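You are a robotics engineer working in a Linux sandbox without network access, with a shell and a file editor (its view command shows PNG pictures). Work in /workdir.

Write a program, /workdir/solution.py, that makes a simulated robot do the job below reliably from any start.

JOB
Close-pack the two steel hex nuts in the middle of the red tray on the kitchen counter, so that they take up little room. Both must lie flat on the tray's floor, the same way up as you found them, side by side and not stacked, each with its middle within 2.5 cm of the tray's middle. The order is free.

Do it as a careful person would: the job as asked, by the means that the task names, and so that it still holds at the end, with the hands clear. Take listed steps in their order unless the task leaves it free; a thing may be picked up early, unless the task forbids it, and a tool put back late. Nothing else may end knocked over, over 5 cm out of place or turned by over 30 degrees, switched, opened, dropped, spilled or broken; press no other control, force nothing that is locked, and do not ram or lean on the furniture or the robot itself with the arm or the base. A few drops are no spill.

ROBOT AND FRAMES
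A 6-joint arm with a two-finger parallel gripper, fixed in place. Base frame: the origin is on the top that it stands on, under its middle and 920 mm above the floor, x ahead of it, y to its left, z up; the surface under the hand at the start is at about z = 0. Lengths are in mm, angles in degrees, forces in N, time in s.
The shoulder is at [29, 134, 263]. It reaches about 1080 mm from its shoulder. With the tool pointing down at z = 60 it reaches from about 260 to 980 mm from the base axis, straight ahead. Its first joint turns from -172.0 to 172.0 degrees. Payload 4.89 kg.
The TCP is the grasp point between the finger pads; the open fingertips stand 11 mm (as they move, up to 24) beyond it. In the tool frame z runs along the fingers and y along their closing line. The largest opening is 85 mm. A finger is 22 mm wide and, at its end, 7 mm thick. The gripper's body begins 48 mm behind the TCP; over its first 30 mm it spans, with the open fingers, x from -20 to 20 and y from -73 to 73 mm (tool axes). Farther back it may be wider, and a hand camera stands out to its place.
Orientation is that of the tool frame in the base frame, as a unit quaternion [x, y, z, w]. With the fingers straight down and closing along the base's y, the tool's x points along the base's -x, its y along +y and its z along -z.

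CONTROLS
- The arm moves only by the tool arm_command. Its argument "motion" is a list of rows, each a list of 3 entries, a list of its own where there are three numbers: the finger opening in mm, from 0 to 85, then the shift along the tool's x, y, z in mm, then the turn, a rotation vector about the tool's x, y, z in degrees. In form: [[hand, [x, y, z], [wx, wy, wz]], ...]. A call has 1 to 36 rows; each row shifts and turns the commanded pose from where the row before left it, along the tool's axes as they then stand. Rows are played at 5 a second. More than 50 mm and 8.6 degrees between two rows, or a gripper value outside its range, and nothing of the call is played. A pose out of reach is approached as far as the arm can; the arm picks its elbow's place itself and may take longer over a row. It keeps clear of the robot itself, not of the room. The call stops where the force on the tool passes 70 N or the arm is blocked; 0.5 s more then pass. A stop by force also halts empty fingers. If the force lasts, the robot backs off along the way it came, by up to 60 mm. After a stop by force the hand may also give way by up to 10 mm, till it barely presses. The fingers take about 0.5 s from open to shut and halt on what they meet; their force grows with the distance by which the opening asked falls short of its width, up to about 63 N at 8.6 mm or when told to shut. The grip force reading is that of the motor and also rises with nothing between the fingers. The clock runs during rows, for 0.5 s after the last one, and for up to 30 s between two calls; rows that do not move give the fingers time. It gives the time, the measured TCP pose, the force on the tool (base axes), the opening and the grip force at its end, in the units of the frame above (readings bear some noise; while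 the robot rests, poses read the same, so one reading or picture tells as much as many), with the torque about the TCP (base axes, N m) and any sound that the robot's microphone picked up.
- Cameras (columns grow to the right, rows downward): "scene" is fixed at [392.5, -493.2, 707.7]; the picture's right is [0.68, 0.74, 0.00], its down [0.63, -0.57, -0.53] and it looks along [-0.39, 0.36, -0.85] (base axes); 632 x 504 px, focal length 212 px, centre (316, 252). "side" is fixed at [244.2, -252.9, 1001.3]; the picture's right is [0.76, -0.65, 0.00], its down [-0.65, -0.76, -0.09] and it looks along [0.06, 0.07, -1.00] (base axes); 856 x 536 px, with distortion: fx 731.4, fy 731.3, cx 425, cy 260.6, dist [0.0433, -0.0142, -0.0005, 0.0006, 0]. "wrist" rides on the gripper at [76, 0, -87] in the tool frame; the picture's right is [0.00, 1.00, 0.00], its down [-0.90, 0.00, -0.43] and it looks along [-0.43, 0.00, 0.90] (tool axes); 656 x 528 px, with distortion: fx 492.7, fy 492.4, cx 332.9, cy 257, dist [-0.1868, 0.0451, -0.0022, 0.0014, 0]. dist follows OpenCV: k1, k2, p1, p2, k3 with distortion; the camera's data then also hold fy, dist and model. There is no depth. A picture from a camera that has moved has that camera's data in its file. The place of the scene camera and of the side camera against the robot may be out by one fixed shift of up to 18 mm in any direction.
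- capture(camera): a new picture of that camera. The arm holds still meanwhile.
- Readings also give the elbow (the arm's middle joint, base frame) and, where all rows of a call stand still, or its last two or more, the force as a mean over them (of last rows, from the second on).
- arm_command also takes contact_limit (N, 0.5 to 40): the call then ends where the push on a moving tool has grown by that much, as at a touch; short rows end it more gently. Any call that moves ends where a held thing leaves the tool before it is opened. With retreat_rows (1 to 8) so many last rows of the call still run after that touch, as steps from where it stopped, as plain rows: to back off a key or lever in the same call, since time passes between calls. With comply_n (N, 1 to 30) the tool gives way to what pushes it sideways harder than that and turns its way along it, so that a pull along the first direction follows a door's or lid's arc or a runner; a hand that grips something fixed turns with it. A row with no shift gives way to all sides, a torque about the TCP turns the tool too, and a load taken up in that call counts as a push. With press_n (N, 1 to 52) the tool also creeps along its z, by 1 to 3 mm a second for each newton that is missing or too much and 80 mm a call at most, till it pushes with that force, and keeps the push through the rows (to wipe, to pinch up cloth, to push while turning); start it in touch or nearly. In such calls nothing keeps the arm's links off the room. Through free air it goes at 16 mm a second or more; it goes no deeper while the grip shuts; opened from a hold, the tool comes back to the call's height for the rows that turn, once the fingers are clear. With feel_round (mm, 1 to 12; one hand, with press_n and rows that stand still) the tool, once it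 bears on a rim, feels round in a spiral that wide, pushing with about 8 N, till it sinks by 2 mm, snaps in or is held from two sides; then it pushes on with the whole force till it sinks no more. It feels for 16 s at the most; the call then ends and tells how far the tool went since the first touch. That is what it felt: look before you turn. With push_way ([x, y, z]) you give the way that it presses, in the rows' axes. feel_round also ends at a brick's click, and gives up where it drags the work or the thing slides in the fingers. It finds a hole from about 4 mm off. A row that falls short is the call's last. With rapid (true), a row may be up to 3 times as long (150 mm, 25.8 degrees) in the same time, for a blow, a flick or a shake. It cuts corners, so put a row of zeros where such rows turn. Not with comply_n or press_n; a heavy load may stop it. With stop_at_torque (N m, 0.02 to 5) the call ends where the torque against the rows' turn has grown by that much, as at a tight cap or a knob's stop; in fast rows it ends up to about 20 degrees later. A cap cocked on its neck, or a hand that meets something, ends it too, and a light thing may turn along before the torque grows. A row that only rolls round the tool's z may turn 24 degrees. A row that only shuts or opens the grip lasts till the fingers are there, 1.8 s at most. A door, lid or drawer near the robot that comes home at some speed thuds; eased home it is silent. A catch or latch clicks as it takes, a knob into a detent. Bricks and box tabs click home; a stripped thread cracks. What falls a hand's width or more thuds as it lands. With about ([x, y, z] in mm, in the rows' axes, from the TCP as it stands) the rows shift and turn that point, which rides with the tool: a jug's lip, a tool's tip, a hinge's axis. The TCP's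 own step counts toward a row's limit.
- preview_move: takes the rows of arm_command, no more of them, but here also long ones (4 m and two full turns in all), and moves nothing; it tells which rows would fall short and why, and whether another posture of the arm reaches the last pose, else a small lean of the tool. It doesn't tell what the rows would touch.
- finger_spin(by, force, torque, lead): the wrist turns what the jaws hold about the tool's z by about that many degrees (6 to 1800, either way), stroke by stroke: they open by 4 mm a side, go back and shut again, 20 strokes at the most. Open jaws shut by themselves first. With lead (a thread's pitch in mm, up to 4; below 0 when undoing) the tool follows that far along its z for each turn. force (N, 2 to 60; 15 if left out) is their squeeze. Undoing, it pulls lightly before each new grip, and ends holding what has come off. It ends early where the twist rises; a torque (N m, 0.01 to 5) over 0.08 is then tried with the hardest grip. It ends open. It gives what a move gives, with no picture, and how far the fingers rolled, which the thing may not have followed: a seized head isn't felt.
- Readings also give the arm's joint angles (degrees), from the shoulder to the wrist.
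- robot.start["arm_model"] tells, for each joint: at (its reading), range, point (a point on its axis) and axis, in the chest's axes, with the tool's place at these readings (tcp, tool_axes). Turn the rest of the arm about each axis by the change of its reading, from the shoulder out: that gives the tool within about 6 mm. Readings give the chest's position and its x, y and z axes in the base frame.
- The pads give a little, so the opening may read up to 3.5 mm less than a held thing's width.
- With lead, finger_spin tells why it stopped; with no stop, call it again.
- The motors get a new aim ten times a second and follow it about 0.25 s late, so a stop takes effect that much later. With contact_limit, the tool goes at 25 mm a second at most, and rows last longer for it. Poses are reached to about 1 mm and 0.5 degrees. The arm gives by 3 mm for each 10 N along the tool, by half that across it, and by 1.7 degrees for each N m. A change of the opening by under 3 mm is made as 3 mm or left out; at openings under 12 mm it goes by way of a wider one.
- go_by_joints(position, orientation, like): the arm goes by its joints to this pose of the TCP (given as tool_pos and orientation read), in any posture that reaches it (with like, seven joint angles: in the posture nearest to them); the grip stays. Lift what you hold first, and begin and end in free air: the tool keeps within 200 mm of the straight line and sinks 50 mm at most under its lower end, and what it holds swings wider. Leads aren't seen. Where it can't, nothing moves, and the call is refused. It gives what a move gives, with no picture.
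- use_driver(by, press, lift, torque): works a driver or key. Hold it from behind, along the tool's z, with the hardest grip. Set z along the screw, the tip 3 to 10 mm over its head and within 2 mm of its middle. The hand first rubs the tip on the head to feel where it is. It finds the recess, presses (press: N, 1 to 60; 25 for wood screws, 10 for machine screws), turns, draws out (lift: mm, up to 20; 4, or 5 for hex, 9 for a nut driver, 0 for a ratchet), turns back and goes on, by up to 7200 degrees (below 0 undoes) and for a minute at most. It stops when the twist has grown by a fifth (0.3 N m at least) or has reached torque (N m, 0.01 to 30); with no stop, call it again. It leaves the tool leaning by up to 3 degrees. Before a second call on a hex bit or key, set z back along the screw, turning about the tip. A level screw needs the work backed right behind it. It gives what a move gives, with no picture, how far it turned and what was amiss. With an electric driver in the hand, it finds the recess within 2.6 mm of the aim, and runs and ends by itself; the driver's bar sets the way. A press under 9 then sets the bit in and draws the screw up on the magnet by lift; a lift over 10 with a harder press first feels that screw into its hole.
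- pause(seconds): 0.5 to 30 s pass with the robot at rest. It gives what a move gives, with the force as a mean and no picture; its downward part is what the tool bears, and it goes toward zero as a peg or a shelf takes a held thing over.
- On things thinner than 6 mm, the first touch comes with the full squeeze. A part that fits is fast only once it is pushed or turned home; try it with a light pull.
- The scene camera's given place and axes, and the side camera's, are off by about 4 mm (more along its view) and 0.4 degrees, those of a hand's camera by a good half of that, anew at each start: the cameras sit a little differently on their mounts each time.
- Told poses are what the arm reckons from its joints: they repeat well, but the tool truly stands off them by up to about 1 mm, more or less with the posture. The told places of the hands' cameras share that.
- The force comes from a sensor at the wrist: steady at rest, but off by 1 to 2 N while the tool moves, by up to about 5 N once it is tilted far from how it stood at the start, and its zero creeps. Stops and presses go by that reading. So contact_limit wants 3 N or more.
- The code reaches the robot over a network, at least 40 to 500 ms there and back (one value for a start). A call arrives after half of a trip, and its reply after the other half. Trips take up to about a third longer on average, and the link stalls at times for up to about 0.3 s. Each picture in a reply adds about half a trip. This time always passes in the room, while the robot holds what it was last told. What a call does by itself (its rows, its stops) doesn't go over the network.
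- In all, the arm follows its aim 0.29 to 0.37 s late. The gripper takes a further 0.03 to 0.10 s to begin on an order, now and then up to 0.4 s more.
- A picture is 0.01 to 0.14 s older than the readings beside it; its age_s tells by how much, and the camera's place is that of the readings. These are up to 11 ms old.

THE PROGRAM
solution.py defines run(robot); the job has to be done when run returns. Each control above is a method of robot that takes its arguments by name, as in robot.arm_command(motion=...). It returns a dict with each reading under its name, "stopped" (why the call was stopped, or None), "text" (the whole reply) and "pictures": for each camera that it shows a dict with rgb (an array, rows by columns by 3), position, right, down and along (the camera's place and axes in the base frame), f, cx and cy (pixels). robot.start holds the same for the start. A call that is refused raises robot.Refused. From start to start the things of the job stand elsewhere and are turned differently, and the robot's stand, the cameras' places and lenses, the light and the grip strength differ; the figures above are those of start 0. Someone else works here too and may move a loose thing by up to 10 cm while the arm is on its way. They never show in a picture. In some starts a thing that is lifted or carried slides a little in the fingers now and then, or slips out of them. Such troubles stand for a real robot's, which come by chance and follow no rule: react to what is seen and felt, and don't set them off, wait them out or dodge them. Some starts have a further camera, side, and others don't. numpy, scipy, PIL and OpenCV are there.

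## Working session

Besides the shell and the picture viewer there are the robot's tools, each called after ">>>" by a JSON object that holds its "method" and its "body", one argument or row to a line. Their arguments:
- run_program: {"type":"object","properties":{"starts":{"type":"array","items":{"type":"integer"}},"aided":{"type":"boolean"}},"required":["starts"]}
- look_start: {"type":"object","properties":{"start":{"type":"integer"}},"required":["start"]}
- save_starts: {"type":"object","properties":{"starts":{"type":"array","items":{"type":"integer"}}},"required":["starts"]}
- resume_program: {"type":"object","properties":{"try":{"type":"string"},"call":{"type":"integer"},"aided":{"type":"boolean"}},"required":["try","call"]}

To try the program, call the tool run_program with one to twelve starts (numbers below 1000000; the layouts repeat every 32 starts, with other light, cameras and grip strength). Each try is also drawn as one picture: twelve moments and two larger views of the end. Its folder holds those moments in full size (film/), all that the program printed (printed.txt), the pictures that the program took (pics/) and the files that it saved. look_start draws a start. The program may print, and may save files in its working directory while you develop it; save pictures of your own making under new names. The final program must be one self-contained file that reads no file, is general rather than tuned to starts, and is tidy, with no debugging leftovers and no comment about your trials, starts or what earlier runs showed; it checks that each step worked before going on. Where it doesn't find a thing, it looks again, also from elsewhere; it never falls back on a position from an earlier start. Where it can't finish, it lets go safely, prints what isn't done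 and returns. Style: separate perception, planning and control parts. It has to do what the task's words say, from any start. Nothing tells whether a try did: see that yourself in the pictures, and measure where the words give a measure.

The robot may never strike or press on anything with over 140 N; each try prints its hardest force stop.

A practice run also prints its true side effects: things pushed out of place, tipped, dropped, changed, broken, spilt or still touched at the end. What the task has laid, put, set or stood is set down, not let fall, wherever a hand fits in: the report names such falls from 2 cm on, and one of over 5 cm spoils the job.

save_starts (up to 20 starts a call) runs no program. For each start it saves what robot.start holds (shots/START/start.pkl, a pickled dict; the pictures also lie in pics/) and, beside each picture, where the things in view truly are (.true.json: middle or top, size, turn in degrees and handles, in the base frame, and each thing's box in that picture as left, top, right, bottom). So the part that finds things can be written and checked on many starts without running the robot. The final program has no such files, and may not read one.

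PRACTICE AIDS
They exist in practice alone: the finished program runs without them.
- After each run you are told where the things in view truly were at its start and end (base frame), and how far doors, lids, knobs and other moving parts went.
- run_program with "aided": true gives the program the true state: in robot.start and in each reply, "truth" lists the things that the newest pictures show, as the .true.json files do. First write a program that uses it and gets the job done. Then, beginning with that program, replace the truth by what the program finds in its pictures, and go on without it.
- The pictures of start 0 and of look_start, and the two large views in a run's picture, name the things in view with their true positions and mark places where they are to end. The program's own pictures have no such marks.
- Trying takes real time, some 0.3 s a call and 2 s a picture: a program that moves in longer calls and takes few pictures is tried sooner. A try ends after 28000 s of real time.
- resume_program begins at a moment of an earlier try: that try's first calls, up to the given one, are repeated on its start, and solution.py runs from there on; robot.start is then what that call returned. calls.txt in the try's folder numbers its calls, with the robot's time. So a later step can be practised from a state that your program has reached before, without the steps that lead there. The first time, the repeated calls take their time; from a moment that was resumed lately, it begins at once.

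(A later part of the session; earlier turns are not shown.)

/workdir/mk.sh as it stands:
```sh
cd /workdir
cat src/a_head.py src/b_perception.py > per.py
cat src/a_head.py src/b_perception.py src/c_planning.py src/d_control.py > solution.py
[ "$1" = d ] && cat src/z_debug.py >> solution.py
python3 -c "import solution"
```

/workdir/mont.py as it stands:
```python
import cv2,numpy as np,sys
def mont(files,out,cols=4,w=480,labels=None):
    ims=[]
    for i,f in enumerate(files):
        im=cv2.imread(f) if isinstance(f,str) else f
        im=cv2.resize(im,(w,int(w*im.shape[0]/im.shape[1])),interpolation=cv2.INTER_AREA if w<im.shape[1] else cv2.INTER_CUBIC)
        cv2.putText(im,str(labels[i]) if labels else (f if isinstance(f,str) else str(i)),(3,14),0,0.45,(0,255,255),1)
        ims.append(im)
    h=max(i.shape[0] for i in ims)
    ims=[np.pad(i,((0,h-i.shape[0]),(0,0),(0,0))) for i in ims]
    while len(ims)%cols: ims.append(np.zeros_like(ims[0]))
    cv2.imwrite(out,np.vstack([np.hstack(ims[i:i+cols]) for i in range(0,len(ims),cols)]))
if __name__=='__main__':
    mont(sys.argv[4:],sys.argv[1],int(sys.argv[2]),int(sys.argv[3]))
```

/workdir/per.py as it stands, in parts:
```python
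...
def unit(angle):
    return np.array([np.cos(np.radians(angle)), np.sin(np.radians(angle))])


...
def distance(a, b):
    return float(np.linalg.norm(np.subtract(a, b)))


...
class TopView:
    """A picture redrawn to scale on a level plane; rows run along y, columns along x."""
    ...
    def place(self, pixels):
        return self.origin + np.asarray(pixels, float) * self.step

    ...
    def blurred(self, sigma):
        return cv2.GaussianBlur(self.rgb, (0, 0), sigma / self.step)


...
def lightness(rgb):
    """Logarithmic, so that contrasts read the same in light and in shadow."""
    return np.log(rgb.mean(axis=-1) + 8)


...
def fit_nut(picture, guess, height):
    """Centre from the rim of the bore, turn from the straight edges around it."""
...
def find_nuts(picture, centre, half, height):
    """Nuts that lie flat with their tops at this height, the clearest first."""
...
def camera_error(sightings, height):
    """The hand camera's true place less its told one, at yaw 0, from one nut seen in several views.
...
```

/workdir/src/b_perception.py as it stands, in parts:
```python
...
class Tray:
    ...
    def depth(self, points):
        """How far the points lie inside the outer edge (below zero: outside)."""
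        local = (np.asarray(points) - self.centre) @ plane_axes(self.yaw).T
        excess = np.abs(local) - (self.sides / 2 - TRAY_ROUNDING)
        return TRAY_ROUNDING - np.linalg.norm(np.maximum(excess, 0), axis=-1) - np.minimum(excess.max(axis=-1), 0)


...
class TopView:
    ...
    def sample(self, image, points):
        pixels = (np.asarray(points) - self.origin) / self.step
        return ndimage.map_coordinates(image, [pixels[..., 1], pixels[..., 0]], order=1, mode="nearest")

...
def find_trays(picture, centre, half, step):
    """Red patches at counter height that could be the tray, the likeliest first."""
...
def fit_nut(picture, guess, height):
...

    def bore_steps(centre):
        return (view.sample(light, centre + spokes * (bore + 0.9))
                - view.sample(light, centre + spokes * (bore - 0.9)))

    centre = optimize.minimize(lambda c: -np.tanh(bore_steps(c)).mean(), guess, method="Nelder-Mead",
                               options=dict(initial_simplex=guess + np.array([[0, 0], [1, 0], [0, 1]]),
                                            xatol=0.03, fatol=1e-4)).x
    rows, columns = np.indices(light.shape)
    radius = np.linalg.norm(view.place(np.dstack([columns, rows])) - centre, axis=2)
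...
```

>>> {"method": "run_program", "body": {
  "starts": [46,47,48,49,50,51,52,53,54,55,56,57]
}}

```text
start 46: the program ran to its end; ended at 118 s after 81 calls; force stops 0; side effects: none; picture: runs/028_start46/film.png
truly, at the start (base frame, mm): axle nut middle [390.0, -260.0, 8.0], turned 15.0 degrees; glass tray top [430.0, -340.0, 4.0], turned 90.0 degrees; axle nut middle [390.0, -420.0, 8.0], turned 45.0 degrees; plastic bowl middle [755.0, -100.0, 159.0], turned 0.0 degrees; plate middle [785.0, -111.0, 359.0], turned 0.0 degrees; plate middle [785.0, -80.0, 359.0], turned 0.0 degrees; plate middle [785.0, -142.0, 359.0], turned 0.0 degrees; plastic bowl middle [755.0, 70.0, 164.0], turned 0.0 degrees; plate middle [785.0, -49.0, 359.0], turned 0.0 degrees; plate middle [785.0, -173.0, 359.0], turned 0.0 degrees; plate middle [785.0, -18.0, 359.0], turned 0.0 degrees; plate middle [785.0, 13.0, 359.0], turned 0.0 degrees; juice jug middle [638.0, -390.0, 95.0], turned 60.0 degrees; plate middle [785.0, 44.0, 359.0], turned 0.0 degrees; glass tray middle [430.0, -340.0, 9.0], turned 90.0 degrees; serving spoon middle [757.0, -358.0, 163.0], turned -113.0 degrees
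truly, at the end (base frame, mm): axle nut middle [430.0, -350.0, 8.0], turned 30.0 degrees; glass tray top [430.0, -340.0, 4.0], turned 90.0 degrees; axle nut middle [430.0, -331.0, 8.0], turned 30.0 degrees; glass tray middle [430.0, -340.0, 9.0], turned 90.0 degrees; juice jug middle [638.0, -390.0, 95.0], turned 60.0 degrees; serving spoon middle [757.0, -358.0, 163.0], turned -113.0 degrees; cleaning cloth middle [452.0, -627.0, 1.0], its own corners [[364.0, -723.0, 3.0], [559.0, -695.0, 1.0], [538.0, -538.0, 1.0], [344.0, -565.0, 1.0]], 100% lying open; clear tub middle [650.0, -570.0, 63.0], turned 20.0 degrees
Looking again: the nuts are no longer in a row.
Done: the nuts lie flat to flat, 10 and 10 mm from the tray's middle.

start 47: the program ran to its end; ended at 100 s after 59 calls; force stops 0; side effects: none; picture: runs/028_start47/film.png
truly, at the start (base frame, mm): axle nut middle [440.0, -260.0, 8.0], turned 15.0 degrees; glass tray top [480.0, -340.0, 4.0], turned 90.0 degrees; axle nut middle [440.0, -420.0, 8.0], turned 45.0 degrees; plastic bowl middle [805.0, -100.0, 159.0], turned 0.0 degrees; plastic bowl middle [805.0, 70.0, 164.0], turned 0.0 degrees; glass tray middle [480.0, -340.0, 9.0], turned 90.0 degrees; plate middle [835.0, -111.0, 359.0], turned 0.0 degrees; juice jug middle [688.0, -390.0, 95.0], turned 60.0 degrees; plate middle [835.0, -142.0, 359.0], turned 0.0 degrees; plate middle [835.0, -80.0, 359.0], turned 0.0 degrees; plate middle [835.0, -173.0, 359.0], turned 0.0 degrees; plate middle [835.0, -49.0, 359.0], turned 0.0 degrees; plate middle [835.0, -18.0, 359.0], turned 0.0 degrees; plate middle [835.0, 13.0, 359.0], turned 0.0 degrees; serving spoon middle [807.0, -358.0, 163.0], turned -113.0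 degrees; plate middle [835.0, 44.0, 359.0], turned 0.0 degrees
truly, at the end (base frame, mm): axle nut middle [481.0, -350.0, 8.0], turned 30.0 degrees; glass tray top [480.0, -340.0, 4.0], turned 90.0 degrees; axle nut middle [480.0, -331.0, 8.0], turned 30.0 degrees; glass tray middle [480.0, -340.0, 9.0], turned 90.0 degrees; juice jug middle [688.0, -390.0, 95.0], turned 60.0 degrees; serving spoon middle [807.0, -358.0, 163.0], turned -113.0 degrees; cleaning cloth middle [502.0, -627.0, 1.0], its own corners [[414.0, -723.0, 3.0], [609.0, -695.0, 1.0], [588.0, -538.0, 1.0], [394.0, -565.0, 1.0]], 100% lying open; clear tub middle [700.0, -570.0, 63.0], turned 20.0 degrees
Done: the nuts lie flat to flat, 8 and 11 mm from the tray's middle.

start 48: the program ran to its end; ended at 96 s after 67 calls; force stops 0; side effects: none; picture: runs/028_start48/film.png
truly, at the start (base frame, mm): axle nut middle [440.0, -260.0, 8.0], turned 15.0 degrees; glass tray top [480.0, -340.0, 4.0], turned 90.0 degrees; axle nut middle [440.0, -420.0, 8.0], turned 45.0 degrees; glass tray middle [480.0, -340.0, 9.0], turned 90.0 degrees; juice jug middle [688.0, -390.0, 95.0], turned 60.0 degrees; plastic bowl middle [805.0, -100.0, 159.0], turned 0.0 degrees; serving spoon middle [807.0, -358.0, 163.0], turned -113.0 degrees; plate middle [835.0, -173.0, 359.0], turned 0.0 degrees; plate middle [835.0, -142.0, 359.0], turned 0.0 degrees; plate middle [835.0, -111.0, 359.0], turned 0.0 degrees; plate middle [835.0, -80.0, 359.0], turned 0.0 degrees; plate middle [835.0, -49.0, 359.0], turned 0.0 degrees; plate middle [835.0, -18.0, 359.0], turned 0.0 degrees; plastic bowl middle [805.0, 70.0, 164.0], turned 0.0 degrees; utensil crock middle [850.0, -380.0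, 80.0], turned 0.0 degrees; wooden paddle middle [851.0, -416.0, 141.0], turned 0.0 degrees
truly, at the end (base frame, mm): axle nut middle [480.0, -350.0, 8.0], turned 90.0 degrees; glass tray top [480.0, -340.0, 4.0], turned 90.0 degrees; axle nut middle [481.0, -331.0, 8.0], turned 30.0 degrees; glass tray middle [480.0, -340.0, 9.0], turned 90.0 degrees; juice jug middle [688.0, -390.0, 95.0], turned 60.0 degrees; serving spoon middle [807.0, -358.0, 163.0], turned -113.0 degrees; cleaning cloth middle [502.0, -627.0, 1.0], its own corners [[414.0, -723.0, 3.0], [609.0, -695.0, 1.0], [588.0, -538.0, 1.0], [394.0, -565.0, 1.0]], 100% lying open; clear tub middle [700.0, -570.0, 63.0], turned 20.0 degrees
Looking again: a nut is no longer where it was.
Looking again: a nut is no longer where it was.
Done: the nuts lie flat to flat, 9 and 10 mm from the tray's middle.

start 49: the program ran to its end; ended at 93 s after 59 calls; force stops 0; side effects: none; picture: runs/028_start49/film.png
truly, at the start (base frame, mm): axle nut middle [440.0, -260.0, 8.0], turned 15.0 degrees; glass tray top [480.0, -340.0, 4.0], turned 90.0 degrees; axle nut middle [440.0, -420.0, 8.0], turned 45.0 degrees; glass tray middle [480.0, -340.0, 9.0], turned 90.0 degrees; juice jug middle [688.0, -390.0, 95.0], turned 60.0 degrees; cleaning cloth middle [502.0, -627.0, 1.0], its own corners [[414.0, -723.0, 3.0], [609.0, -695.0, 1.0], [588.0, -538.0, 1.0], [394.0, -565.0, 1.0]], 100% lying open
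truly, at the end (base frame, mm): axle nut middle [477.0, -351.0, 8.0], turned 31.0 degrees; glass tray top [480.0, -340.0, 4.0], turned 90.0 degrees; axle nut middle [477.0, -332.0, 8.0], turned 31.0 degrees; glass tray middle [480.0, -340.0, 9.0], turned 90.0 degrees; juice jug middle [688.0, -390.0, 95.0], turned 60.0 degrees; serving spoon middle [807.0, -358.0, 163.0], turned -113.0 degrees; cleaning cloth middle [502.0, -627.0, 1.0], its own corners [[414.0, -723.0, 3.0], [609.0, -695.0, 1.0], [588.0, -538.0, 1.0], [394.0, -565.0, 1.0]], 100% lying open; clear tub middle [700.0, -570.0, 63.0], turned 20.0 degrees
Done: the nuts lie flat to flat, 11 and 8 mm from the tray's middle.

start 50: the program ran to its end; ended at 113 s after 59 calls; force stops 0; side effects: none; picture: runs/028_start50/film.png
truly, at the start (base frame, mm): axle nut middle [440.0, -260.0, 8.0], turned 15.0 degrees; glass tray top [480.0, -340.0, 4.0], turned 90.0 degrees; axle nut middle [440.0, -420.0, 8.0], turned 45.0 degrees; glass tray middle [480.0, -340.0, 9.0], turned 90.0 degrees; juice jug middle [688.0, -390.0, 95.0], turned 60.0 degrees; plastic bowl middle [805.0, -100.0, 159.0], turned 0.0 degrees; plate middle [835.0, -173.0, 359.0], turned 0.0 degrees; plate middle [835.0, -142.0, 359.0], turned 0.0 degrees; plate middle [835.0, -111.0, 359.0], turned 0.0 degrees; plate middle [835.0, -80.0, 359.0], turned 0.0 degrees; serving spoon middle [807.0, -358.0, 163.0], turned -113.0 degrees; plate middle [835.0, -49.0, 359.0], turned 0.0 degrees; plate middle [835.0, -18.0, 359.0], turned 0.0 degrees; plate middle [835.0, 13.0, 359.0], turned 0.0 degrees; plate middle [835.0, 44.0, 359.0], turned 0.0 degrees; plastic bowl middle [805.0, 70.0, 164.0], turned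 0.0 degrees
truly, at the end (base frame, mm): axle nut middle [478.0, -351.0, 8.0], turned 30.0 degrees; glass tray top [480.0, -340.0, 4.0], turned 90.0 degrees; axle nut middle [479.0, -332.0, 8.0], turned 30.0 degrees; glass tray middle [480.0, -340.0, 9.0], turned 90.0 degrees; juice jug middle [688.0, -390.0, 95.0], turned 60.0 degrees; serving spoon middle [807.0, -358.0, 163.0], turned -113.0 degrees; cleaning cloth middle [502.0, -627.0, 1.0], its own corners [[414.0, -723.0, 3.0], [609.0, -695.0, 1.0], [588.0, -538.0, 1.0], [394.0, -565.0, 1.0]], 100% lying open; clear tub middle [700.0, -570.0, 63.0], turned 20.0 degrees
Done: the nuts lie flat to flat, 8 and 11 mm from the tray's middle.

start 51: the program ran to its end; ended at 108 s after 63 calls; force stops 0; side effects: none; picture: runs/028_start51/film.png
truly, at the start (base frame, mm): axle nut middle [440.0, -260.0, 8.0], turned 15.0 degrees; glass tray top [480.0, -340.0, 4.0], turned 90.0 degrees; axle nut middle [440.0, -420.0, 8.0], turned 45.0 degrees; glass tray middle [480.0, -340.0, 9.0], turned 90.0 degrees; juice jug middle [688.0, -390.0, 95.0], turned 60.0 degrees; clear tub middle [700.0, -570.0, 63.0], turned 20.0 degrees; serving spoon middle [807.0, -358.0, 163.0], turned -113.0 degrees; cleaning cloth middle [502.0, -627.0, 1.0], its own corners [[414.0, -723.0, 3.0], [609.0, -695.0, 1.0], [588.0, -538.0, 1.0], [394.0, -565.0, 1.0]], 100% lying open; wooden paddle middle [851.0, -416.0, 141.0], turned 0.0 degrees; utensil crock middle [850.0, -380.0, 80.0], turned 0.0 degrees; teaspoon middle [853.0, -499.0, 94.0], turned -120.0 degrees; serving spoon middle [894.0, -358.0, 179.0], turned 112.0 degrees; plate middle [835.0, -173.0, 359.0], turned 0.0 degrees
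truly, at the end (base frame, mm): axle nut middle [480.0, -350.0, 8.0], turned 30.0 degrees; glass tray top [480.0, -340.0, 4.0], turned 90.0 degrees; axle nut middle [482.0, -331.0, 8.0], turned 30.0 degrees; glass tray middle [480.0, -340.0, 9.0], turned 90.0 degrees; juice jug middle [688.0, -390.0, 95.0], turned 60.0 degrees; serving spoon middle [807.0, -358.0, 163.0], turned -113.0 degrees; cleaning cloth middle [502.0, -627.0, 1.0], its own corners [[414.0, -723.0, 3.0], [609.0, -695.0, 1.0], [588.0, -538.0, 1.0], [394.0, -565.0, 1.0]], 100% lying open; clear tub middle [700.0, -570.0, 63.0], turned 20.0 degrees; plate middle [835.0, -173.0, 359.0], turned 0.0 degrees
Looking again: a nut is no longer where it was.
Done: the nuts lie flat to flat, 9 and 10 mm from the tray's middle.

start 52: the program ran to its end; ended at 96 s after 68 calls; force stops 0; side effects: none; picture: runs/028_start52/film.png
truly, at the start (base frame, mm): axle nut middle [440.0, -260.0, 8.0], turned 15.0 degrees; glass tray top [480.0, -340.0, 4.0], turned 90.0 degrees; axle nut middle [440.0, -420.0, 8.0], turned 45.0 degrees; cleaning cloth middle [502.0, -627.0, 1.0], its own corners [[414.0, -723.0, 3.0], [609.0, -695.0, 1.0], [588.0, -538.0, 1.0], [394.0, -565.0, 1.0]], 100% lying open
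truly, at the end (base frame, mm): axle nut middle [480.0, -349.0, 8.0], turned 30.0 degrees; glass tray top [480.0, -340.0, 4.0], turned 90.0 degrees; axle nut middle [479.0, -330.0, 8.0], turned 30.0 degrees; glass tray middle [480.0, -340.0, 9.0], turned 90.0 degrees; juice jug middle [688.0, -390.0, 95.0], turned 60.0 degrees; cleaning cloth middle [502.0, -627.0, 1.0], its own corners [[414.0, -723.0, 3.0], [609.0, -695.0, 1.0], [588.0, -538.0, 1.0], [394.0, -565.0, 1.0]], 100% lying open; clear tub middle [700.0, -570.0, 63.0], turned 20.0 degrees
Looking again: the nut isn't between the fingers.
Done: the nuts lie flat to flat, 10 and 9 mm from the tray's middle.

start 53: the program ran to its end; ended at 94 s after 60 calls; force stops 0; side effects: none; picture: runs/028_start53/film.png
truly, at the start (base frame, mm): axle nut middle [440.0, -260.0, 8.0], turned 15.0 degrees; glass tray top [480.0, -340.0, 4.0], turned 90.0 degrees; axle nut middle [440.0, -420.0, 8.0], turned 45.0 degrees; cleaning cloth middle [502.0, -627.0, 1.0], its own corners [[414.0, -723.0, 3.0], [609.0, -695.0, 1.0], [588.0, -538.0, 1.0], [394.0, -565.0, 1.0]], 100% lying open
truly, at the end (base frame, mm): axle nut middle [482.0, -350.0, 8.0], turned 30.0 degrees; glass tray top [480.0, -340.0, 4.0], turned 90.0 degrees; axle nut middle [480.0, -330.0, 8.0], turned 30.0 degrees; glass tray middle [480.0, -340.0, 9.0], turned 90.0 degrees; juice jug middle [688.0, -390.0, 95.0], turned 60.0 degrees; cleaning cloth middle [502.0, -627.0, 1.0], its own corners [[414.0, -723.0, 3.0], [609.0, -695.0, 1.0], [588.0, -538.0, 1.0], [394.0, -565.0, 1.0]], 100% lying open; clear tub middle [700.0, -570.0, 63.0], turned 20.0 degrees
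Done: the nuts lie flat to flat, 10 and 9 mm from the tray's middle.

start 54: the program ran to its end; ended at 117 s after 69 calls; force stops 0; side effects: none; picture: runs/028_start54/film.png
truly, at the start (base frame, mm): axle nut middle [440.0, -260.0, 8.0], turned 15.0 degrees; glass tray top [480.0, -340.0, 4.0], turned 90.0 degrees; axle nut middle [440.0, -420.0, 8.0], turned 45.0 degrees; glass tray middle [480.0, -340.0, 9.0], turned 90.0 degrees; cleaning cloth middle [502.0, -627.0, 1.0], its own corners [[414.0, -723.0, 3.0], [609.0, -695.0, 1.0], [588.0, -538.0, 1.0], [394.0, -565.0, 1.0]], 100% lying open; juice jug middle [688.0, -390.0, 95.0], turned 60.0 degrees; clear tub middle [700.0, -570.0, 63.0], turned 20.0 degrees; serving spoon middle [807.0, -358.0, 163.0], turned -113.0 degrees
truly, at the end (base frame, mm): axle nut middle [480.0, -351.0, 8.0], turned 30.0 degrees; glass tray top [480.0, -340.0, 4.0], turned 90.0 degrees; axle nut middle [481.0, -332.0, 8.0], turned 30.0 degrees; glass tray middle [480.0, -340.0, 9.0], turned 90.0 degrees; juice jug middle [688.0, -390.0, 95.0], turned 60.0 degrees; serving spoon middle [807.0, -358.0, 163.0], turned -113.0 degrees; cleaning cloth middle [502.0, -627.0, 1.0], its own corners [[414.0, -723.0, 3.0], [609.0, -695.0, 1.0], [588.0, -538.0, 1.0], [394.0, -565.0, 1.0]], 100% lying open; clear tub middle [700.0, -570.0, 63.0], turned 20.0 degrees; wooden paddle middle [851.0, -416.0, 141.0], turned 0.0 degrees
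Looking again: the nut isn't between the fingers.
Done: the nuts lie flat to flat, 9 and 11 mm from the tray's middle.

start 55: the program ran to its end; ended at 112 s after 68 calls; force stops 0; side effects: none; picture: runs/028_start55/film.png
truly, at the start (base frame, mm): axle nut middle [440.0, -260.0, 8.0], turned 15.0 degrees; glass tray top [480.0, -340.0, 4.0], turned 90.0 degrees; axle nut middle [440.0, -420.0, 8.0], turned 45.0 degrees; glass tray middle [480.0, -340.0, 9.0], turned 90.0 degrees; juice jug middle [688.0, -390.0, 95.0], turned 60.0 degrees; cleaning cloth middle [502.0, -627.0, 1.0], its own corners [[414.0, -723.0, 3.0], [609.0, -695.0, 1.0], [588.0, -538.0, 1.0], [394.0, -565.0, 1.0]], 100% lying open; clear tub middle [700.0, -570.0, 63.0], turned 20.0 degrees; serving spoon middle [807.0, -358.0, 163.0], turned -113.0 degrees
truly, at the end (base frame, mm): axle nut middle [479.0, -350.0, 8.0], turned 30.0 degrees; glass tray top [480.0, -340.0, 4.0], turned 90.0 degrees; axle nut middle [479.0, -331.0, 8.0], turned 30.0 degrees; glass tray middle [480.0, -340.0, 9.0], turned 90.0 degrees; juice jug middle [688.0, -390.0, 95.0], turned 60.0 degrees; serving spoon middle [807.0, -358.0, 163.0], turned -113.0 degrees; cleaning cloth middle [502.0, -627.0, 1.0], its own corners [[414.0, -723.0, 3.0], [609.0, -695.0, 1.0], [588.0, -538.0, 1.0], [394.0, -565.0, 1.0]], 100% lying open; clear tub middle [700.0, -570.0, 63.0], turned 20.0 degrees; plate middle [835.0, -173.0, 359.0], turned 0.0 degrees
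Looking again: the nut isn't between the fingers.
Done: the nuts lie flat to flat, 9 and 10 mm from the tray's middle.

start 56: the program ran to its end; ended at 120 s after 81 calls; force stops 0; side effects: none; picture: runs/028_start56/film.png
truly, at the start (base frame, mm): axle nut middle [440.0, -260.0, 8.0], turned 15.0 degrees; glass tray top [480.0, -340.0, 4.0], turned 90.0 degrees; axle nut middle [440.0, -420.0, 8.0], turned 45.0 degrees; glass tray middle [480.0, -340.0, 9.0], turned 90.0 degrees
truly, at the end (base frame, mm): axle nut middle [479.0, -350.0, 8.0], turned 30.0 degrees; glass tray top [480.0, -340.0, 4.0], turned 90.0 degrees; axle nut middle [480.0, -331.0, 8.0], turned 30.0 degrees; glass tray middle [480.0, -340.0, 9.0], turned 90.0 degrees; juice jug middle [688.0, -390.0, 95.0], turned 60.0 degrees; serving spoon middle [807.0, -358.0, 163.0], turned -113.0 degrees; cleaning cloth middle [502.0, -627.0, 1.0], its own corners [[414.0, -723.0, 3.0], [609.0, -695.0, 1.0], [588.0, -538.0, 1.0], [394.0, -565.0, 1.0]], 100% lying open; clear tub middle [700.0, -570.0, 63.0], turned 20.0 degrees
Looking again: the nuts are no longer in a row.
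Done: the nuts lie flat to flat, 10 and 9 mm from the tray's middle.

start 57: the program ran to its end; ended at 86 s after 60 calls; force stops 0; side effects: none; picture: runs/028_start57/film.png
truly, at the start (base frame, mm): axle nut middle [440.0, -260.0, 8.0], turned 15.0 degrees; glass tray top [480.0, -340.0, 4.0], turned 90.0 degrees; axle nut middle [440.0, -420.0, 8.0], turned 45.0 degrees; plastic bowl middle [805.0, -100.0, 159.0], turned 0.0 degrees; plate middle [835.0, -80.0, 359.0], turned 0.0 degrees; plate middle [835.0, -49.0, 359.0], turned 0.0 degrees; plate middle [835.0, -111.0, 359.0], turned 0.0 degrees; plate middle [835.0, -18.0, 359.0], turned 0.0 degrees; plate middle [835.0, -142.0, 359.0], turned 0.0 degrees; plate middle [835.0, 13.0, 359.0], turned 0.0 degrees; plate middle [835.0, -173.0, 359.0], turned 0.0 degrees; plate middle [835.0, 44.0, 359.0], turned 0.0 degrees; plastic bowl middle [805.0, 70.0, 164.0], turned 0.0 degrees; plate middle [835.0, 75.0, 359.0], turned 0.0 degrees; plate middle [835.0, 106.0, 359.0], turned 0.0 degrees; glass tray middle [480.0, -340.0, 9.0], turned 90.0 degrees
truly, at the end (base frame, mm): axle nut middle [477.0, -350.0, 8.0], turned 30.0 degrees; glass tray top [480.0, -340.0, 4.0], turned 90.0 degrees; axle nut middle [477.0, -331.0, 8.0], turned 30.0 degrees; glass tray middle [480.0, -340.0, 9.0], turned 90.0 degrees; juice jug middle [688.0, -390.0, 95.0], turned 60.0 degrees; serving spoon middle [807.0, -358.0, 163.0], turned -113.0 degrees; cleaning cloth middle [502.0, -627.0, 1.0], its own corners [[414.0, -723.0, 3.0], [609.0, -695.0, 1.0], [588.0, -538.0, 1.0], [394.0, -565.0, 1.0]], 100% lying open; clear tub middle [700.0, -570.0, 63.0], turned 20.0 degrees
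Done: the nuts lie flat to flat, 10 and 10 mm from the tray's middle.
```

```bash
cd /workdir && python3 - <<'E'
import glob, cv2
from mont import mont
ims, labels = [], []
for d in sorted(glob.glob('runs/028_start*')):
    f = sorted(glob.glob(d + '/pics/*wrist.png'))[-1]
    im = cv2.imread(f); ims.append(im[30:360, 130:530]); labels.append(d[-7:])
mont(ims, 'm1.png', 6, 300, labels)
mont(sorted(glob.glob('runs/028_start48/pics/*wrist.png'))[1:16], 'm2.png', 5, 340)
E
cmp solution.py runs/028_start57/solution.py && echo same
```

```text
same
```

View /workdir/m1.png

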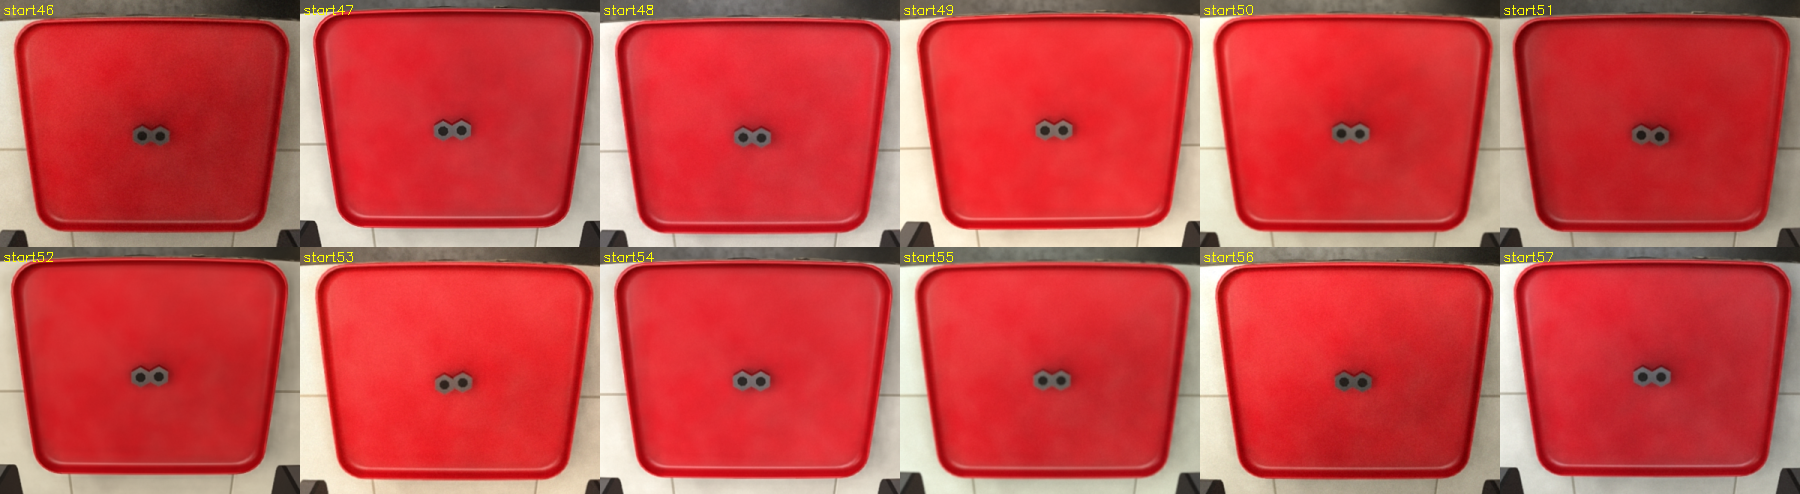

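View /workdir/m2.png

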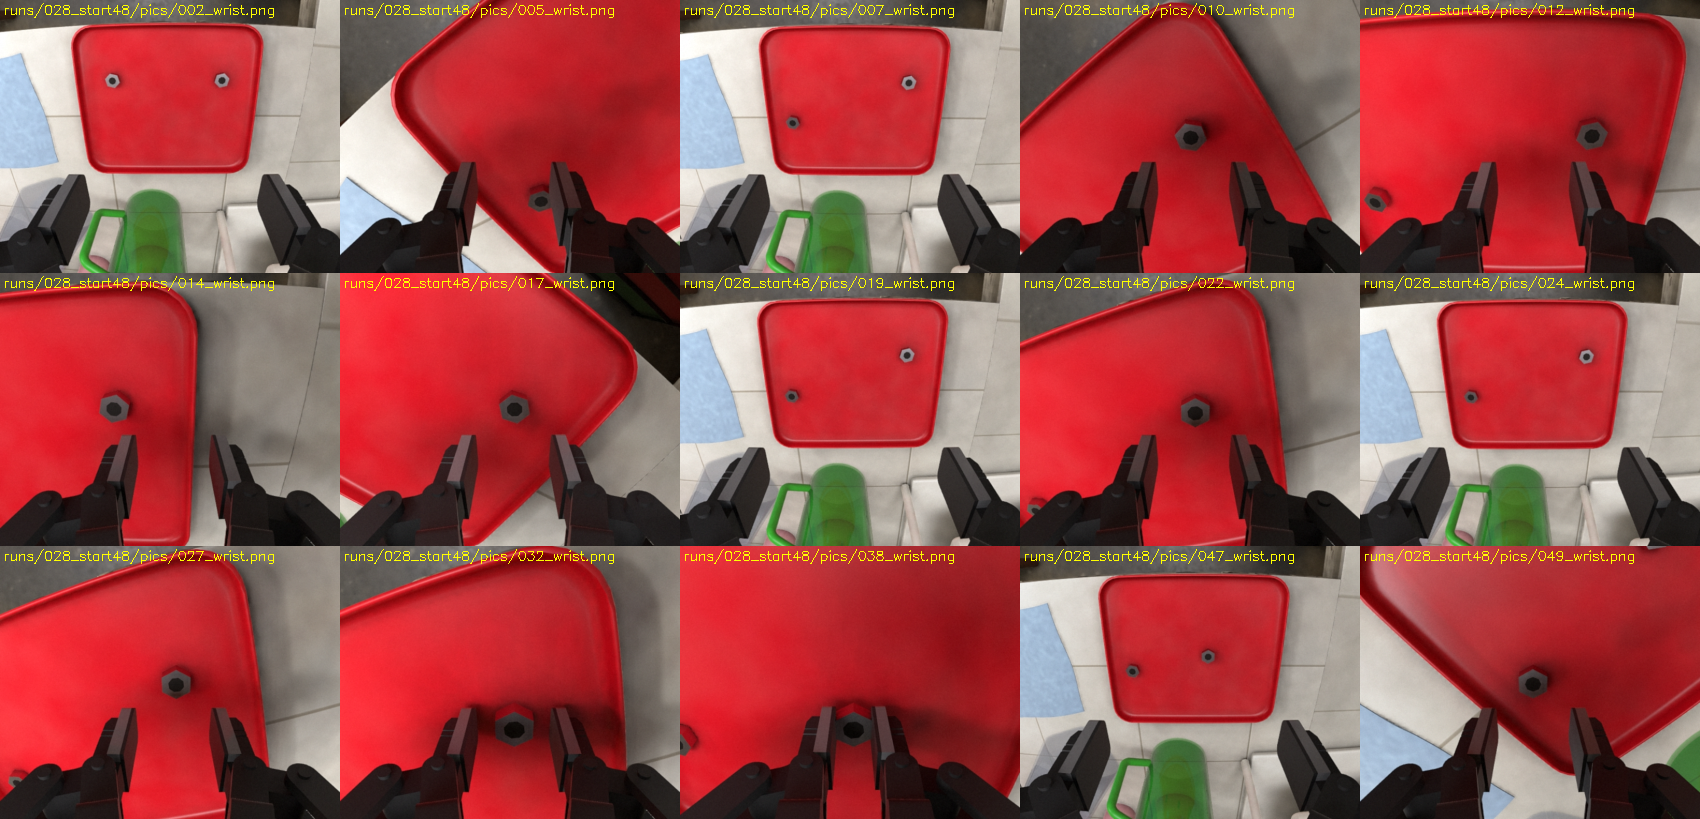

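```bash
cd /workdir && cat ld.py && python3 - <<'E'
import numpy as np, json, cv2, solution as S
from mont import mont
def load(p):
    j=json.load(open(p+'.json')); j['rgb']=cv2.imread(p+'.png')[...,::-1]; return j
ims=[]
for n in ('010','012','014','017','019','022','024','027','032'):
    p=load(f'runs/028_start48/pics/{n}_wrist')
    S.NUT_SCORE=0.0
    r=S.find_nuts(p,(440,-260),30,13)
    print(n,[(np.round(x.centre,1).tolist(),round(x.yaw),round(x.score,2)) for x in r][:3], np.round(p['position'],1))
    v=S.TopView(p,(440,-260),25,13,0.2); ims.append(v.rgb[...,::-1].astype(np.uint8))
mont(ims,'m.png',5,250)
E
```

```text
import json,cv2,numpy as np
def load(f):
    p=json.load(open(f.replace('.png','.json')))
    p={k:(np.array(v) if isinstance(v,list) else v) for k,v in p.items()}
    p['rgb']=cv2.imread(f)[:,:,::-1].copy(); return p
010 [([440.8, -261.1], 15, 0.48), ([443.6, -246.7], 17, 0.02)] [ 379.3 -216.2  168.1]
012 [([440.8, -260.1], 15, 0.5)] [ 364.8 -300.6  166.5]
014 [([441.1, -259.9], 15, 0.5), ([429.6, -250.8], 14, 0.02), ([443.2, -245.5], 15, 0.01)] [ 365.6 -219.5  166.4]
017 [([440.6, -258.9], 15, 0.49)] [ 379.1 -303.4  167.6]
019 [([441.5, -260.1], 15, 0.45)] [ 349.2 -338.6  377.7]
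022 [([441.0, -260.5], 15, 0.48)] [ 365.  -241.4  166.3]
024 [([441.7, -260.2], 15, 0.45)] [ 348.9 -340.4  377.6]
027 [([441.0, -260.4], 15, 0.48), ([471.6, -237.8], -24, 0.0)] [ 365.6 -240.7  165.7]
032 [([440.8, -260.2], 15, 0.49), ([433.7, -272.9], 11, 0.03), ([458.0, -293.4], 7, 0.03)] [ 365.4 -241.3  116.8]
```

```bash
cd /workdir && python3 - <<'E'
import numpy as np, solution as S
from ld import load
rng=np.random.default_rng(0)
sights=[]
for n,yaw in (('010',-35),('012',0),('014',0),('017',35)):
    p=load(f'runs/028_start48/pics/{n}_wrist.png'); sights.append((yaw,p['position'],S.find_nuts(p,(440,-260),37,13)[0].centre))
err=S.camera_error(sights,13); print('cal',err)
for n in ('022','027'):
    p=load(f'runs/028_start48/pics/{n}_wrist.png'); miss=0
    for k in range(150):
        c=np.array([440.,-260])+rng.uniform(-2,2,2); h=13+rng.uniform(-3,3)
        r=S.find_nuts(p,c,28,h)
        if not r or S.distance(r[0].centre,(441,-260))>4:
            miss+=1
            if miss<4: print(n,c,h,r)
    print(n,'missed',miss)
E
```

```text
cal [-2.04990307 -0.22204643  0.27549003]
022 [ 438.06611054 -258.74691904] 15.47653346366633 []
022 [ 441.42961711 -261.8656577 ] 14.377932678579665 []
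022 [ 438.70262248 -258.54728431] 13.248767321494551 []
022 missed 56
027 [ 440.36761113 -260.63870457] 11.819206075985472 []
027 [ 441.88652502 -258.40920626] 15.763989315581629 []
027 [ 440.60939586 -261.00576929] 15.605716229547173 []
027 missed 19
```

```bash
cd /workdir && python3 - <<'E'
import numpy as np, solution as S, cv2
from scipy import ndimage
from ld import load
from mont import mont
p=load('runs/028_start48/pics/022_wrist.png')
ims=[]
for c,h in (((438.70262248,-258.54728431),13.2487),((441.42961711,-261.8656577),14.378),((440,-260),13)):
    view=S.TopView(p,c,28,h,0.75); light=S.lightness(view.blurred(0.9))
    face=7.5
    shifts=np.round(S.unit(np.arange(0,360,30)).T*face/view.step).astype(int)
    ring=np.sort([np.roll(light,s,axis=(0,1)) for s in shifts],axis=0)[2]
    hole=(ring-cv2.GaussianBlur(light,(0,0),1.8/view.step))*view.seen
    peaks=np.argwhere((hole>0.15)&(hole==ndimage.maximum_filter(hole,int(11/view.step))))
    print([(np.round(view.place(k[::-1]),1).tolist(),round(float(hole[tuple(k)]),2)) for k in peaks])
    S.NUT_SCORE=-1
    print([S.fit_nut(p,view.place(k[::-1]),h) for k in peaks])
    ims+= [np.clip(view.rgb[...,::-1]*2,0,255).astype(np.uint8), cv2.cvtColor(np.clip(hole*300+60,0,255).astype(np.uint8),cv2.COLOR_GRAY2BGR)]
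mont(ims,'m.png',6,280)
E
```

```text
[([443.7, -260.3], 0.68), ([467.0, -238.5], 0.21)]
[Nut(centre=array([ 445.14119441, -261.49268073]), yaw=14.298062324523926, score=0.02903261035680771), Nut(centre=array([ 470.79923112, -237.36095876]), yaw=-24.9686336517334, score=-0.00019261515990365297)]
[([442.7, -259.9], 0.7), ([469.7, -238.9], 0.37)]
[Nut(centre=array([ 444.49584353, -261.28967871]), yaw=14.216256141662598, score=0.03296073526144028), Nut(centre=array([ 470.02669734, -237.42224301]), yaw=-24.799360275268555, score=-3.3226845062017674e-06)]
[([442.8, -260.2], 0.68), ([468.2, -237.8], 0.27)]
[Nut(centre=array([ 441.02000523, -260.49038458]), yaw=14.782525062561035, score=0.47981855273246765), Nut(centre=array([ 470.98627853, -237.31241226]), yaw=-25.064607620239258, score=-2.6633233574102633e-05)]
```

View /workdir/m.png

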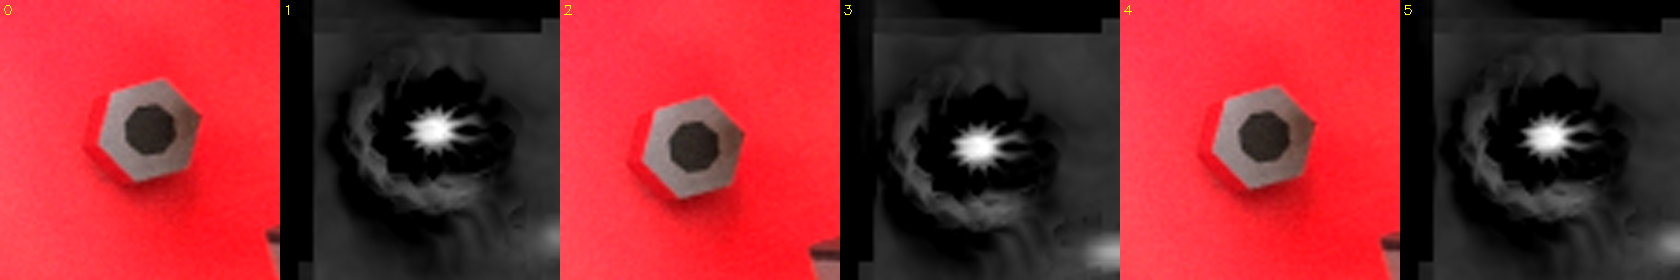

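```bash
cd /workdir && python3 - <<'E'
def sub(f, a, b):
    s = open(f).read()
    assert s.count(a) == 1, (f, a, s.count(a))
    open(f, 'w').write(s.replace(a, b))
sub('src/b_perception.py', """    def bore_steps(centre):
        return (view.sample(light, centre + spokes * (bore + 0.9))
                - view.sample(light, centre + spokes * (bore - 0.9)))

    centre = optimize.minimize(lambda c: -np.tanh(bore_steps(c)).mean(), guess, method="Nelder-Mead",
                               options=dict(initial_simplex=guess + np.array([[0, 0], [1, 0], [0, 1]]),
                                            xatol=0.03, fatol=1e-4)).x
""", """    def bore_steps(centres):
        outer, inner = (view.sample(light, centres[..., None, :] + spokes * (bore + gap)) for gap in (0.9, -0.9))
        return outer - inner

    def misfit(centres):
        return -np.tanh(bore_steps(centres)).mean(axis=-1)

    grid = guess + np.array(list(product(np.linspace(-3, 3, 9), repeat=2)))
    simplex = grid[np.argmin(misfit(grid))] + np.array([[0, 0], [0.5, 0], [0, 0.5]])
    centre = optimize.minimize(misfit, simplex[0], method="Nelder-Mead",
                               options=dict(initial_simplex=simplex, xatol=0.03, fatol=1e-4)).x
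""")
E
sh mk.sh && cat > t5.py <<'E'
import numpy as np, glob, sol_v3 as O, solution as N
from ld import load
from multiprocessing import Pool
def one(f):
    p=load(f); rng=np.random.default_rng(1); z=p['position'][2]; out=[]
    if '000_' in f or z>450: return out
    if z>300:
        t=[t for t in N.find_trays(p,p['position'][:2]+[60,0],420,1.0) if t.misfit<0.08]
        if not t: return out
        for k in range(2):
            c=t[0].centre+rng.uniform(-1,1,2); T=N.Tray(c,t[0].yaw,t[0].sides,0)
            a,b=O.find_nuts(p,c,250,13),N.find_nuts(p,c,250,13)
            ins=lambda r:[n for n in r if T.depth(n.centre)>0]
            out.append(('far',f,len(ins(a)),len(ins(b)),max([n.score for n in b if T.depth(n.centre)<=0],default=0),min([n.score for n in ins(b)],default=1)))
        return out
    c=p['position'][:2]+p['along'][:2]*(z-13)/-p['along'][2]
    ref=[n for n in N.find_nuts(p,c,80,13)+O.find_nuts(p,c,80,13) if n.score>0.25][:1]
    for n in ref:
        for k in range(8):
            c=n.centre+rng.uniform(-2,2,2); h=13+rng.uniform(-1,1)
            hit=lambda M:any(M.distance(m.centre,n.centre)<2 for m in M.find_nuts(p,c,28,h))
            out.append(('near',f,hit(O),hit(N)))
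    return out
fs=sorted(glob.glob('runs/02[08]_*/pics/*wrist.png')+glob.glob('runs/026_*/pics/*wrist.png'))
with Pool(6) as P: R=sum(P.map(one,fs,8),[])
near=[r for r in R if r[0]=='near']; far=[r for r in R if r[0]=='far']
print('near',len(near),'old misses',sum(not r[2] for r in near),'new misses',sum(not r[3] for r in near),sorted({r[1] for r in near if not r[3]})[:10])
print('far',len(far),'old !=2',sum(r[2]!=2 for r in far),'new !=2',[(r[1],r[3]) for r in far if r[3]!=2][:14])
print('outside scores',sorted([(round(r[4],2),r[1]) for r in far if r[4]>0.18])[-12:]); print('lowest inside',sorted(round(r[5],2) for r in far)[:8])
E
OMP_NUM_THREADS=1 timeout 560 python3 t5.py
```

```text
near 3272 old misses 5 new misses 0 []
far 396 old !=2 10 new !=2 [('runs/026_start5/pics/039_wrist.png', 1), ('runs/026_start5/pics/039_wrist.png', 1), ('runs/026_start5/pics/041_wrist.png', 1), ('runs/026_start5/pics/041_wrist.png', 1), ('runs/026_start5/pics/053_wrist.png', 1), ('runs/026_start5/pics/053_wrist.png', 1), ('runs/026_start5/pics/074_wrist.png', 1), ('runs/026_start5/pics/074_wrist.png', 1), ('runs/026_start8/pics/039_wrist.png', 1), ('runs/026_start8/pics/039_wrist.png', 1)]
outside scores [(0.26, 'runs/026_start5/pics/041_wrist.png'), (0.27, 'runs/026_start5/pics/041_wrist.png'), (0.27, 'runs/026_start5/pics/074_wrist.png'), (0.27, 'runs/026_start5/pics/074_wrist.png'), (0.29, 'runs/026_start5/pics/039_wrist.png'), (0.29, 'runs/026_start5/pics/039_wrist.png'), (0.29, 'runs/026_start5/pics/053_wrist.png'), (0.29, 'runs/026_start5/pics/053_wrist.png')]
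lowest inside [0.13, 0.13, 0.13, 0.13, 0.16, 0.16, 0.17, 0.17]
```

```bash
cd /workdir && cat > t6.py <<'E'
import numpy as np, glob, solution as N, cv2
from ld import load
from mont import mont
from multiprocessing import Pool
N.NUT_SCORE=0.07
def one(f):
    p=load(f); z=p['position'][2]
    if '000_' in f or not 300<z<450: return []
    t=[t for t in N.find_trays(p,p['position'][:2]+[60,0],420,1.0) if t.misfit<0.08]
    if not t: return []
    r=[n for n in N.find_nuts(p,t[0].centre,140,13) if t[0].depth(n.centre)>0]
    return [(round(n.score,2),i,f,np.round(n.centre-t[0].centre).tolist(),n.centre) for i,n in enumerate(r)]
fs=sorted(glob.glob('runs/02[04568]_*/pics/*wrist.png'))
with Pool(6) as P: R=sum(P.map(one,fs,8),[])
R.sort(key=lambda r:r[0]); print(len(R))
low=R[:16]
for r in low: print(r[:4])
mont([np.clip(N.TopView(load(r[2]),r[4],25,13,0.25).rgb[...,::-1]*1.3,0,255).astype(np.uint8) for r in low],'m.png',8,200,[r[0] for r in low])
E
OMP_NUM_THREADS=1 timeout 560 python3 t6.py
```

```text
2244
(0.07, 6, 'runs/020_start33/pics/002_wrist.png', [-65.0, 130.0])
(0.07, 7, 'runs/020_start33/pics/002_wrist.png', [7.0, 130.0])
(0.07, 5, 'runs/020_start33/pics/014_wrist.png', [-8.0, 130.0])
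(0.07, 6, 'runs/020_start33/pics/014_wrist.png', [9.0, 130.0])
(0.07, 7, 'runs/020_start33/pics/014_wrist.png', [-26.0, -131.0])
(0.07, 7, 'runs/020_start33/pics/034_wrist.png', [61.0, 131.0])
(0.07, 8, 'runs/020_start33/pics/034_wrist.png', [-27.0, -130.0])
(0.07, 9, 'runs/020_start33/pics/034_wrist.png', [-21.0, 131.0])
(0.07, 6, 'runs/020_start33/pics/054_wrist.png', [52.0, 131.0])
(0.07, 11, 'runs/020_start34/pics/002_wrist.png', [29.0, -129.0])
(0.07, 9, 'runs/020_start34/pics/015_wrist.png', [-110.0, -114.0])
(0.07, 10, 'runs/020_start34/pics/015_wrist.png', [-16.0, -129.0])
(0.07, 6, 'runs/020_start34/pics/020_wrist.png', [-62.0, -129.0])
(0.07, 7, 'runs/020_start34/pics/020_wrist.png', [-46.0, -129.0])
(0.07, 8, 'runs/020_start34/pics/020_wrist.png', [-77.0, -129.0])
(0.07, 7, 'runs/020_start34/pics/040_wrist.png', [7.0, 129.0])
```

View /workdir/m.png

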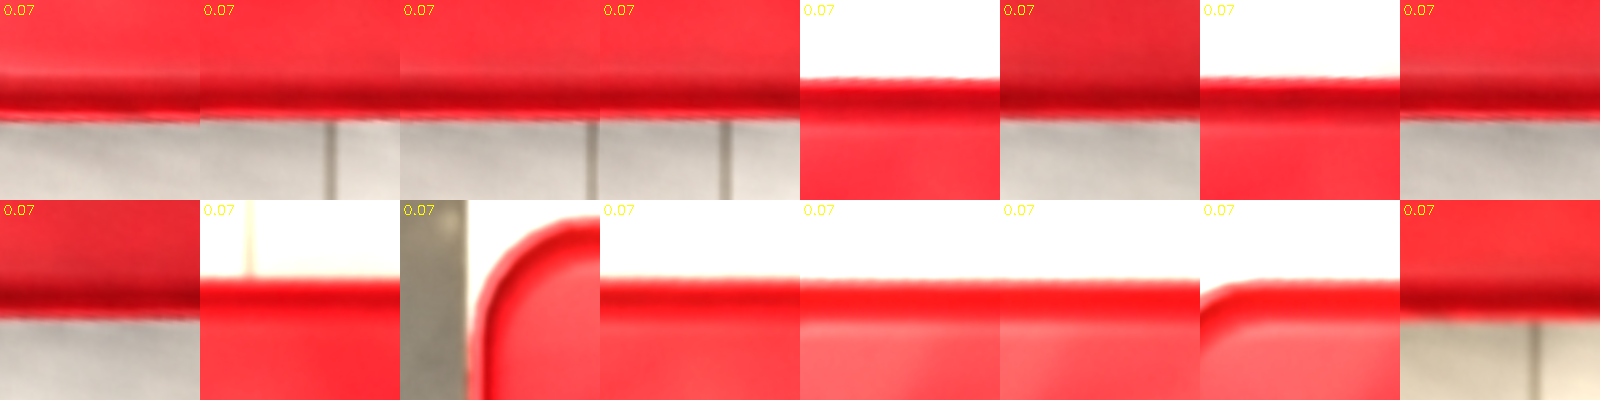

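```bash
cd /workdir && python3 - <<'E'
s=open('t6.py').read()
s=s.replace("N.NUT_SCORE=0.07","N.NUT_SCORE=0.04").replace("n.centre) for i,n in enumerate(r)]","n.centre,float(t[0].depth(n.centre))) for i,n in enumerate(r)]")
s=s.replace("low=R[:16]","""rim=[r for r in R if r[5]<10]; R=[r for r in R if r[5]>=10]
print('rim top',[(r[0],round(r[5])) for r in rim[-6:]])
print('third candidates',[(r[0],r[3]) for r in R if r[0]<0.1][-6:])
low=[r for r in R if r[0]>=0.08][:16]""")
open('t6.py','w').write(s)
E
OMP_NUM_THREADS=1 timeout 560 python3 t6.py
```

```text
3677
rim top [(0.11, 4), (0.11, 4), (0.12, 4), (0.12, 5), (0.12, 5), (0.13, 5)]
third candidates [(0.05, [-110.0, 119.0]), (0.05, [-111.0, 120.0]), (0.05, [-109.0, 120.0]), (0.05, [-111.0, 120.0]), (0.05, [-108.0, -119.0]), (0.05, [-110.0, 120.0])]
(0.13, 1, 'runs/026_start8/pics/039_wrist.png', [97.0, -116.0])
(0.13, 1, 'runs/026_start8/pics/042_wrist.png', [97.0, -116.0])
(0.13, 1, 'runs/026_start8/pics/054_wrist.png', [97.0, -116.0])
(0.16, 1, 'runs/026_start8/pics/065_wrist.png', [77.0, -95.0])
(0.17, 1, 'runs/026_start8/pics/085_wrist.png', [77.0, -95.0])
(0.2, 1, 'runs/024_start8/pics/042_wrist.png', [-97.0, 120.0])
(0.21, 1, 'runs/024_start8/pics/039_wrist.png', [-97.0, 121.0])
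(0.23, 1, 'runs/024_start8/pics/054_wrist.png', [-97.0, 121.0])
(0.24, 1, 'runs/020_start34/pics/063_wrist.png', [-0.0, 22.0])
(0.24, 1, 'runs/025_start8/pics/076_wrist.png', [-0.0, 23.0])
(0.24, 0, 'runs/025_start8/pics/112_wrist.png', [0.0, -9.0])
(0.24, 1, 'runs/025_start8/pics/112_wrist.png', [-0.0, 10.0])
(0.24, 0, 'runs/026_start8/pics/085_wrist.png', [-0.0, 23.0])
(0.24, 1, 'runs/026_start8/pics/106_wrist.png', [-0.0, 23.0])
(0.24, 1, 'runs/026_start8/pics/119_wrist.png', [1.0, -9.0])
(0.25, 0, 'runs/020_start34/pics/077_wrist.png', [-1.0, 9.0])
```

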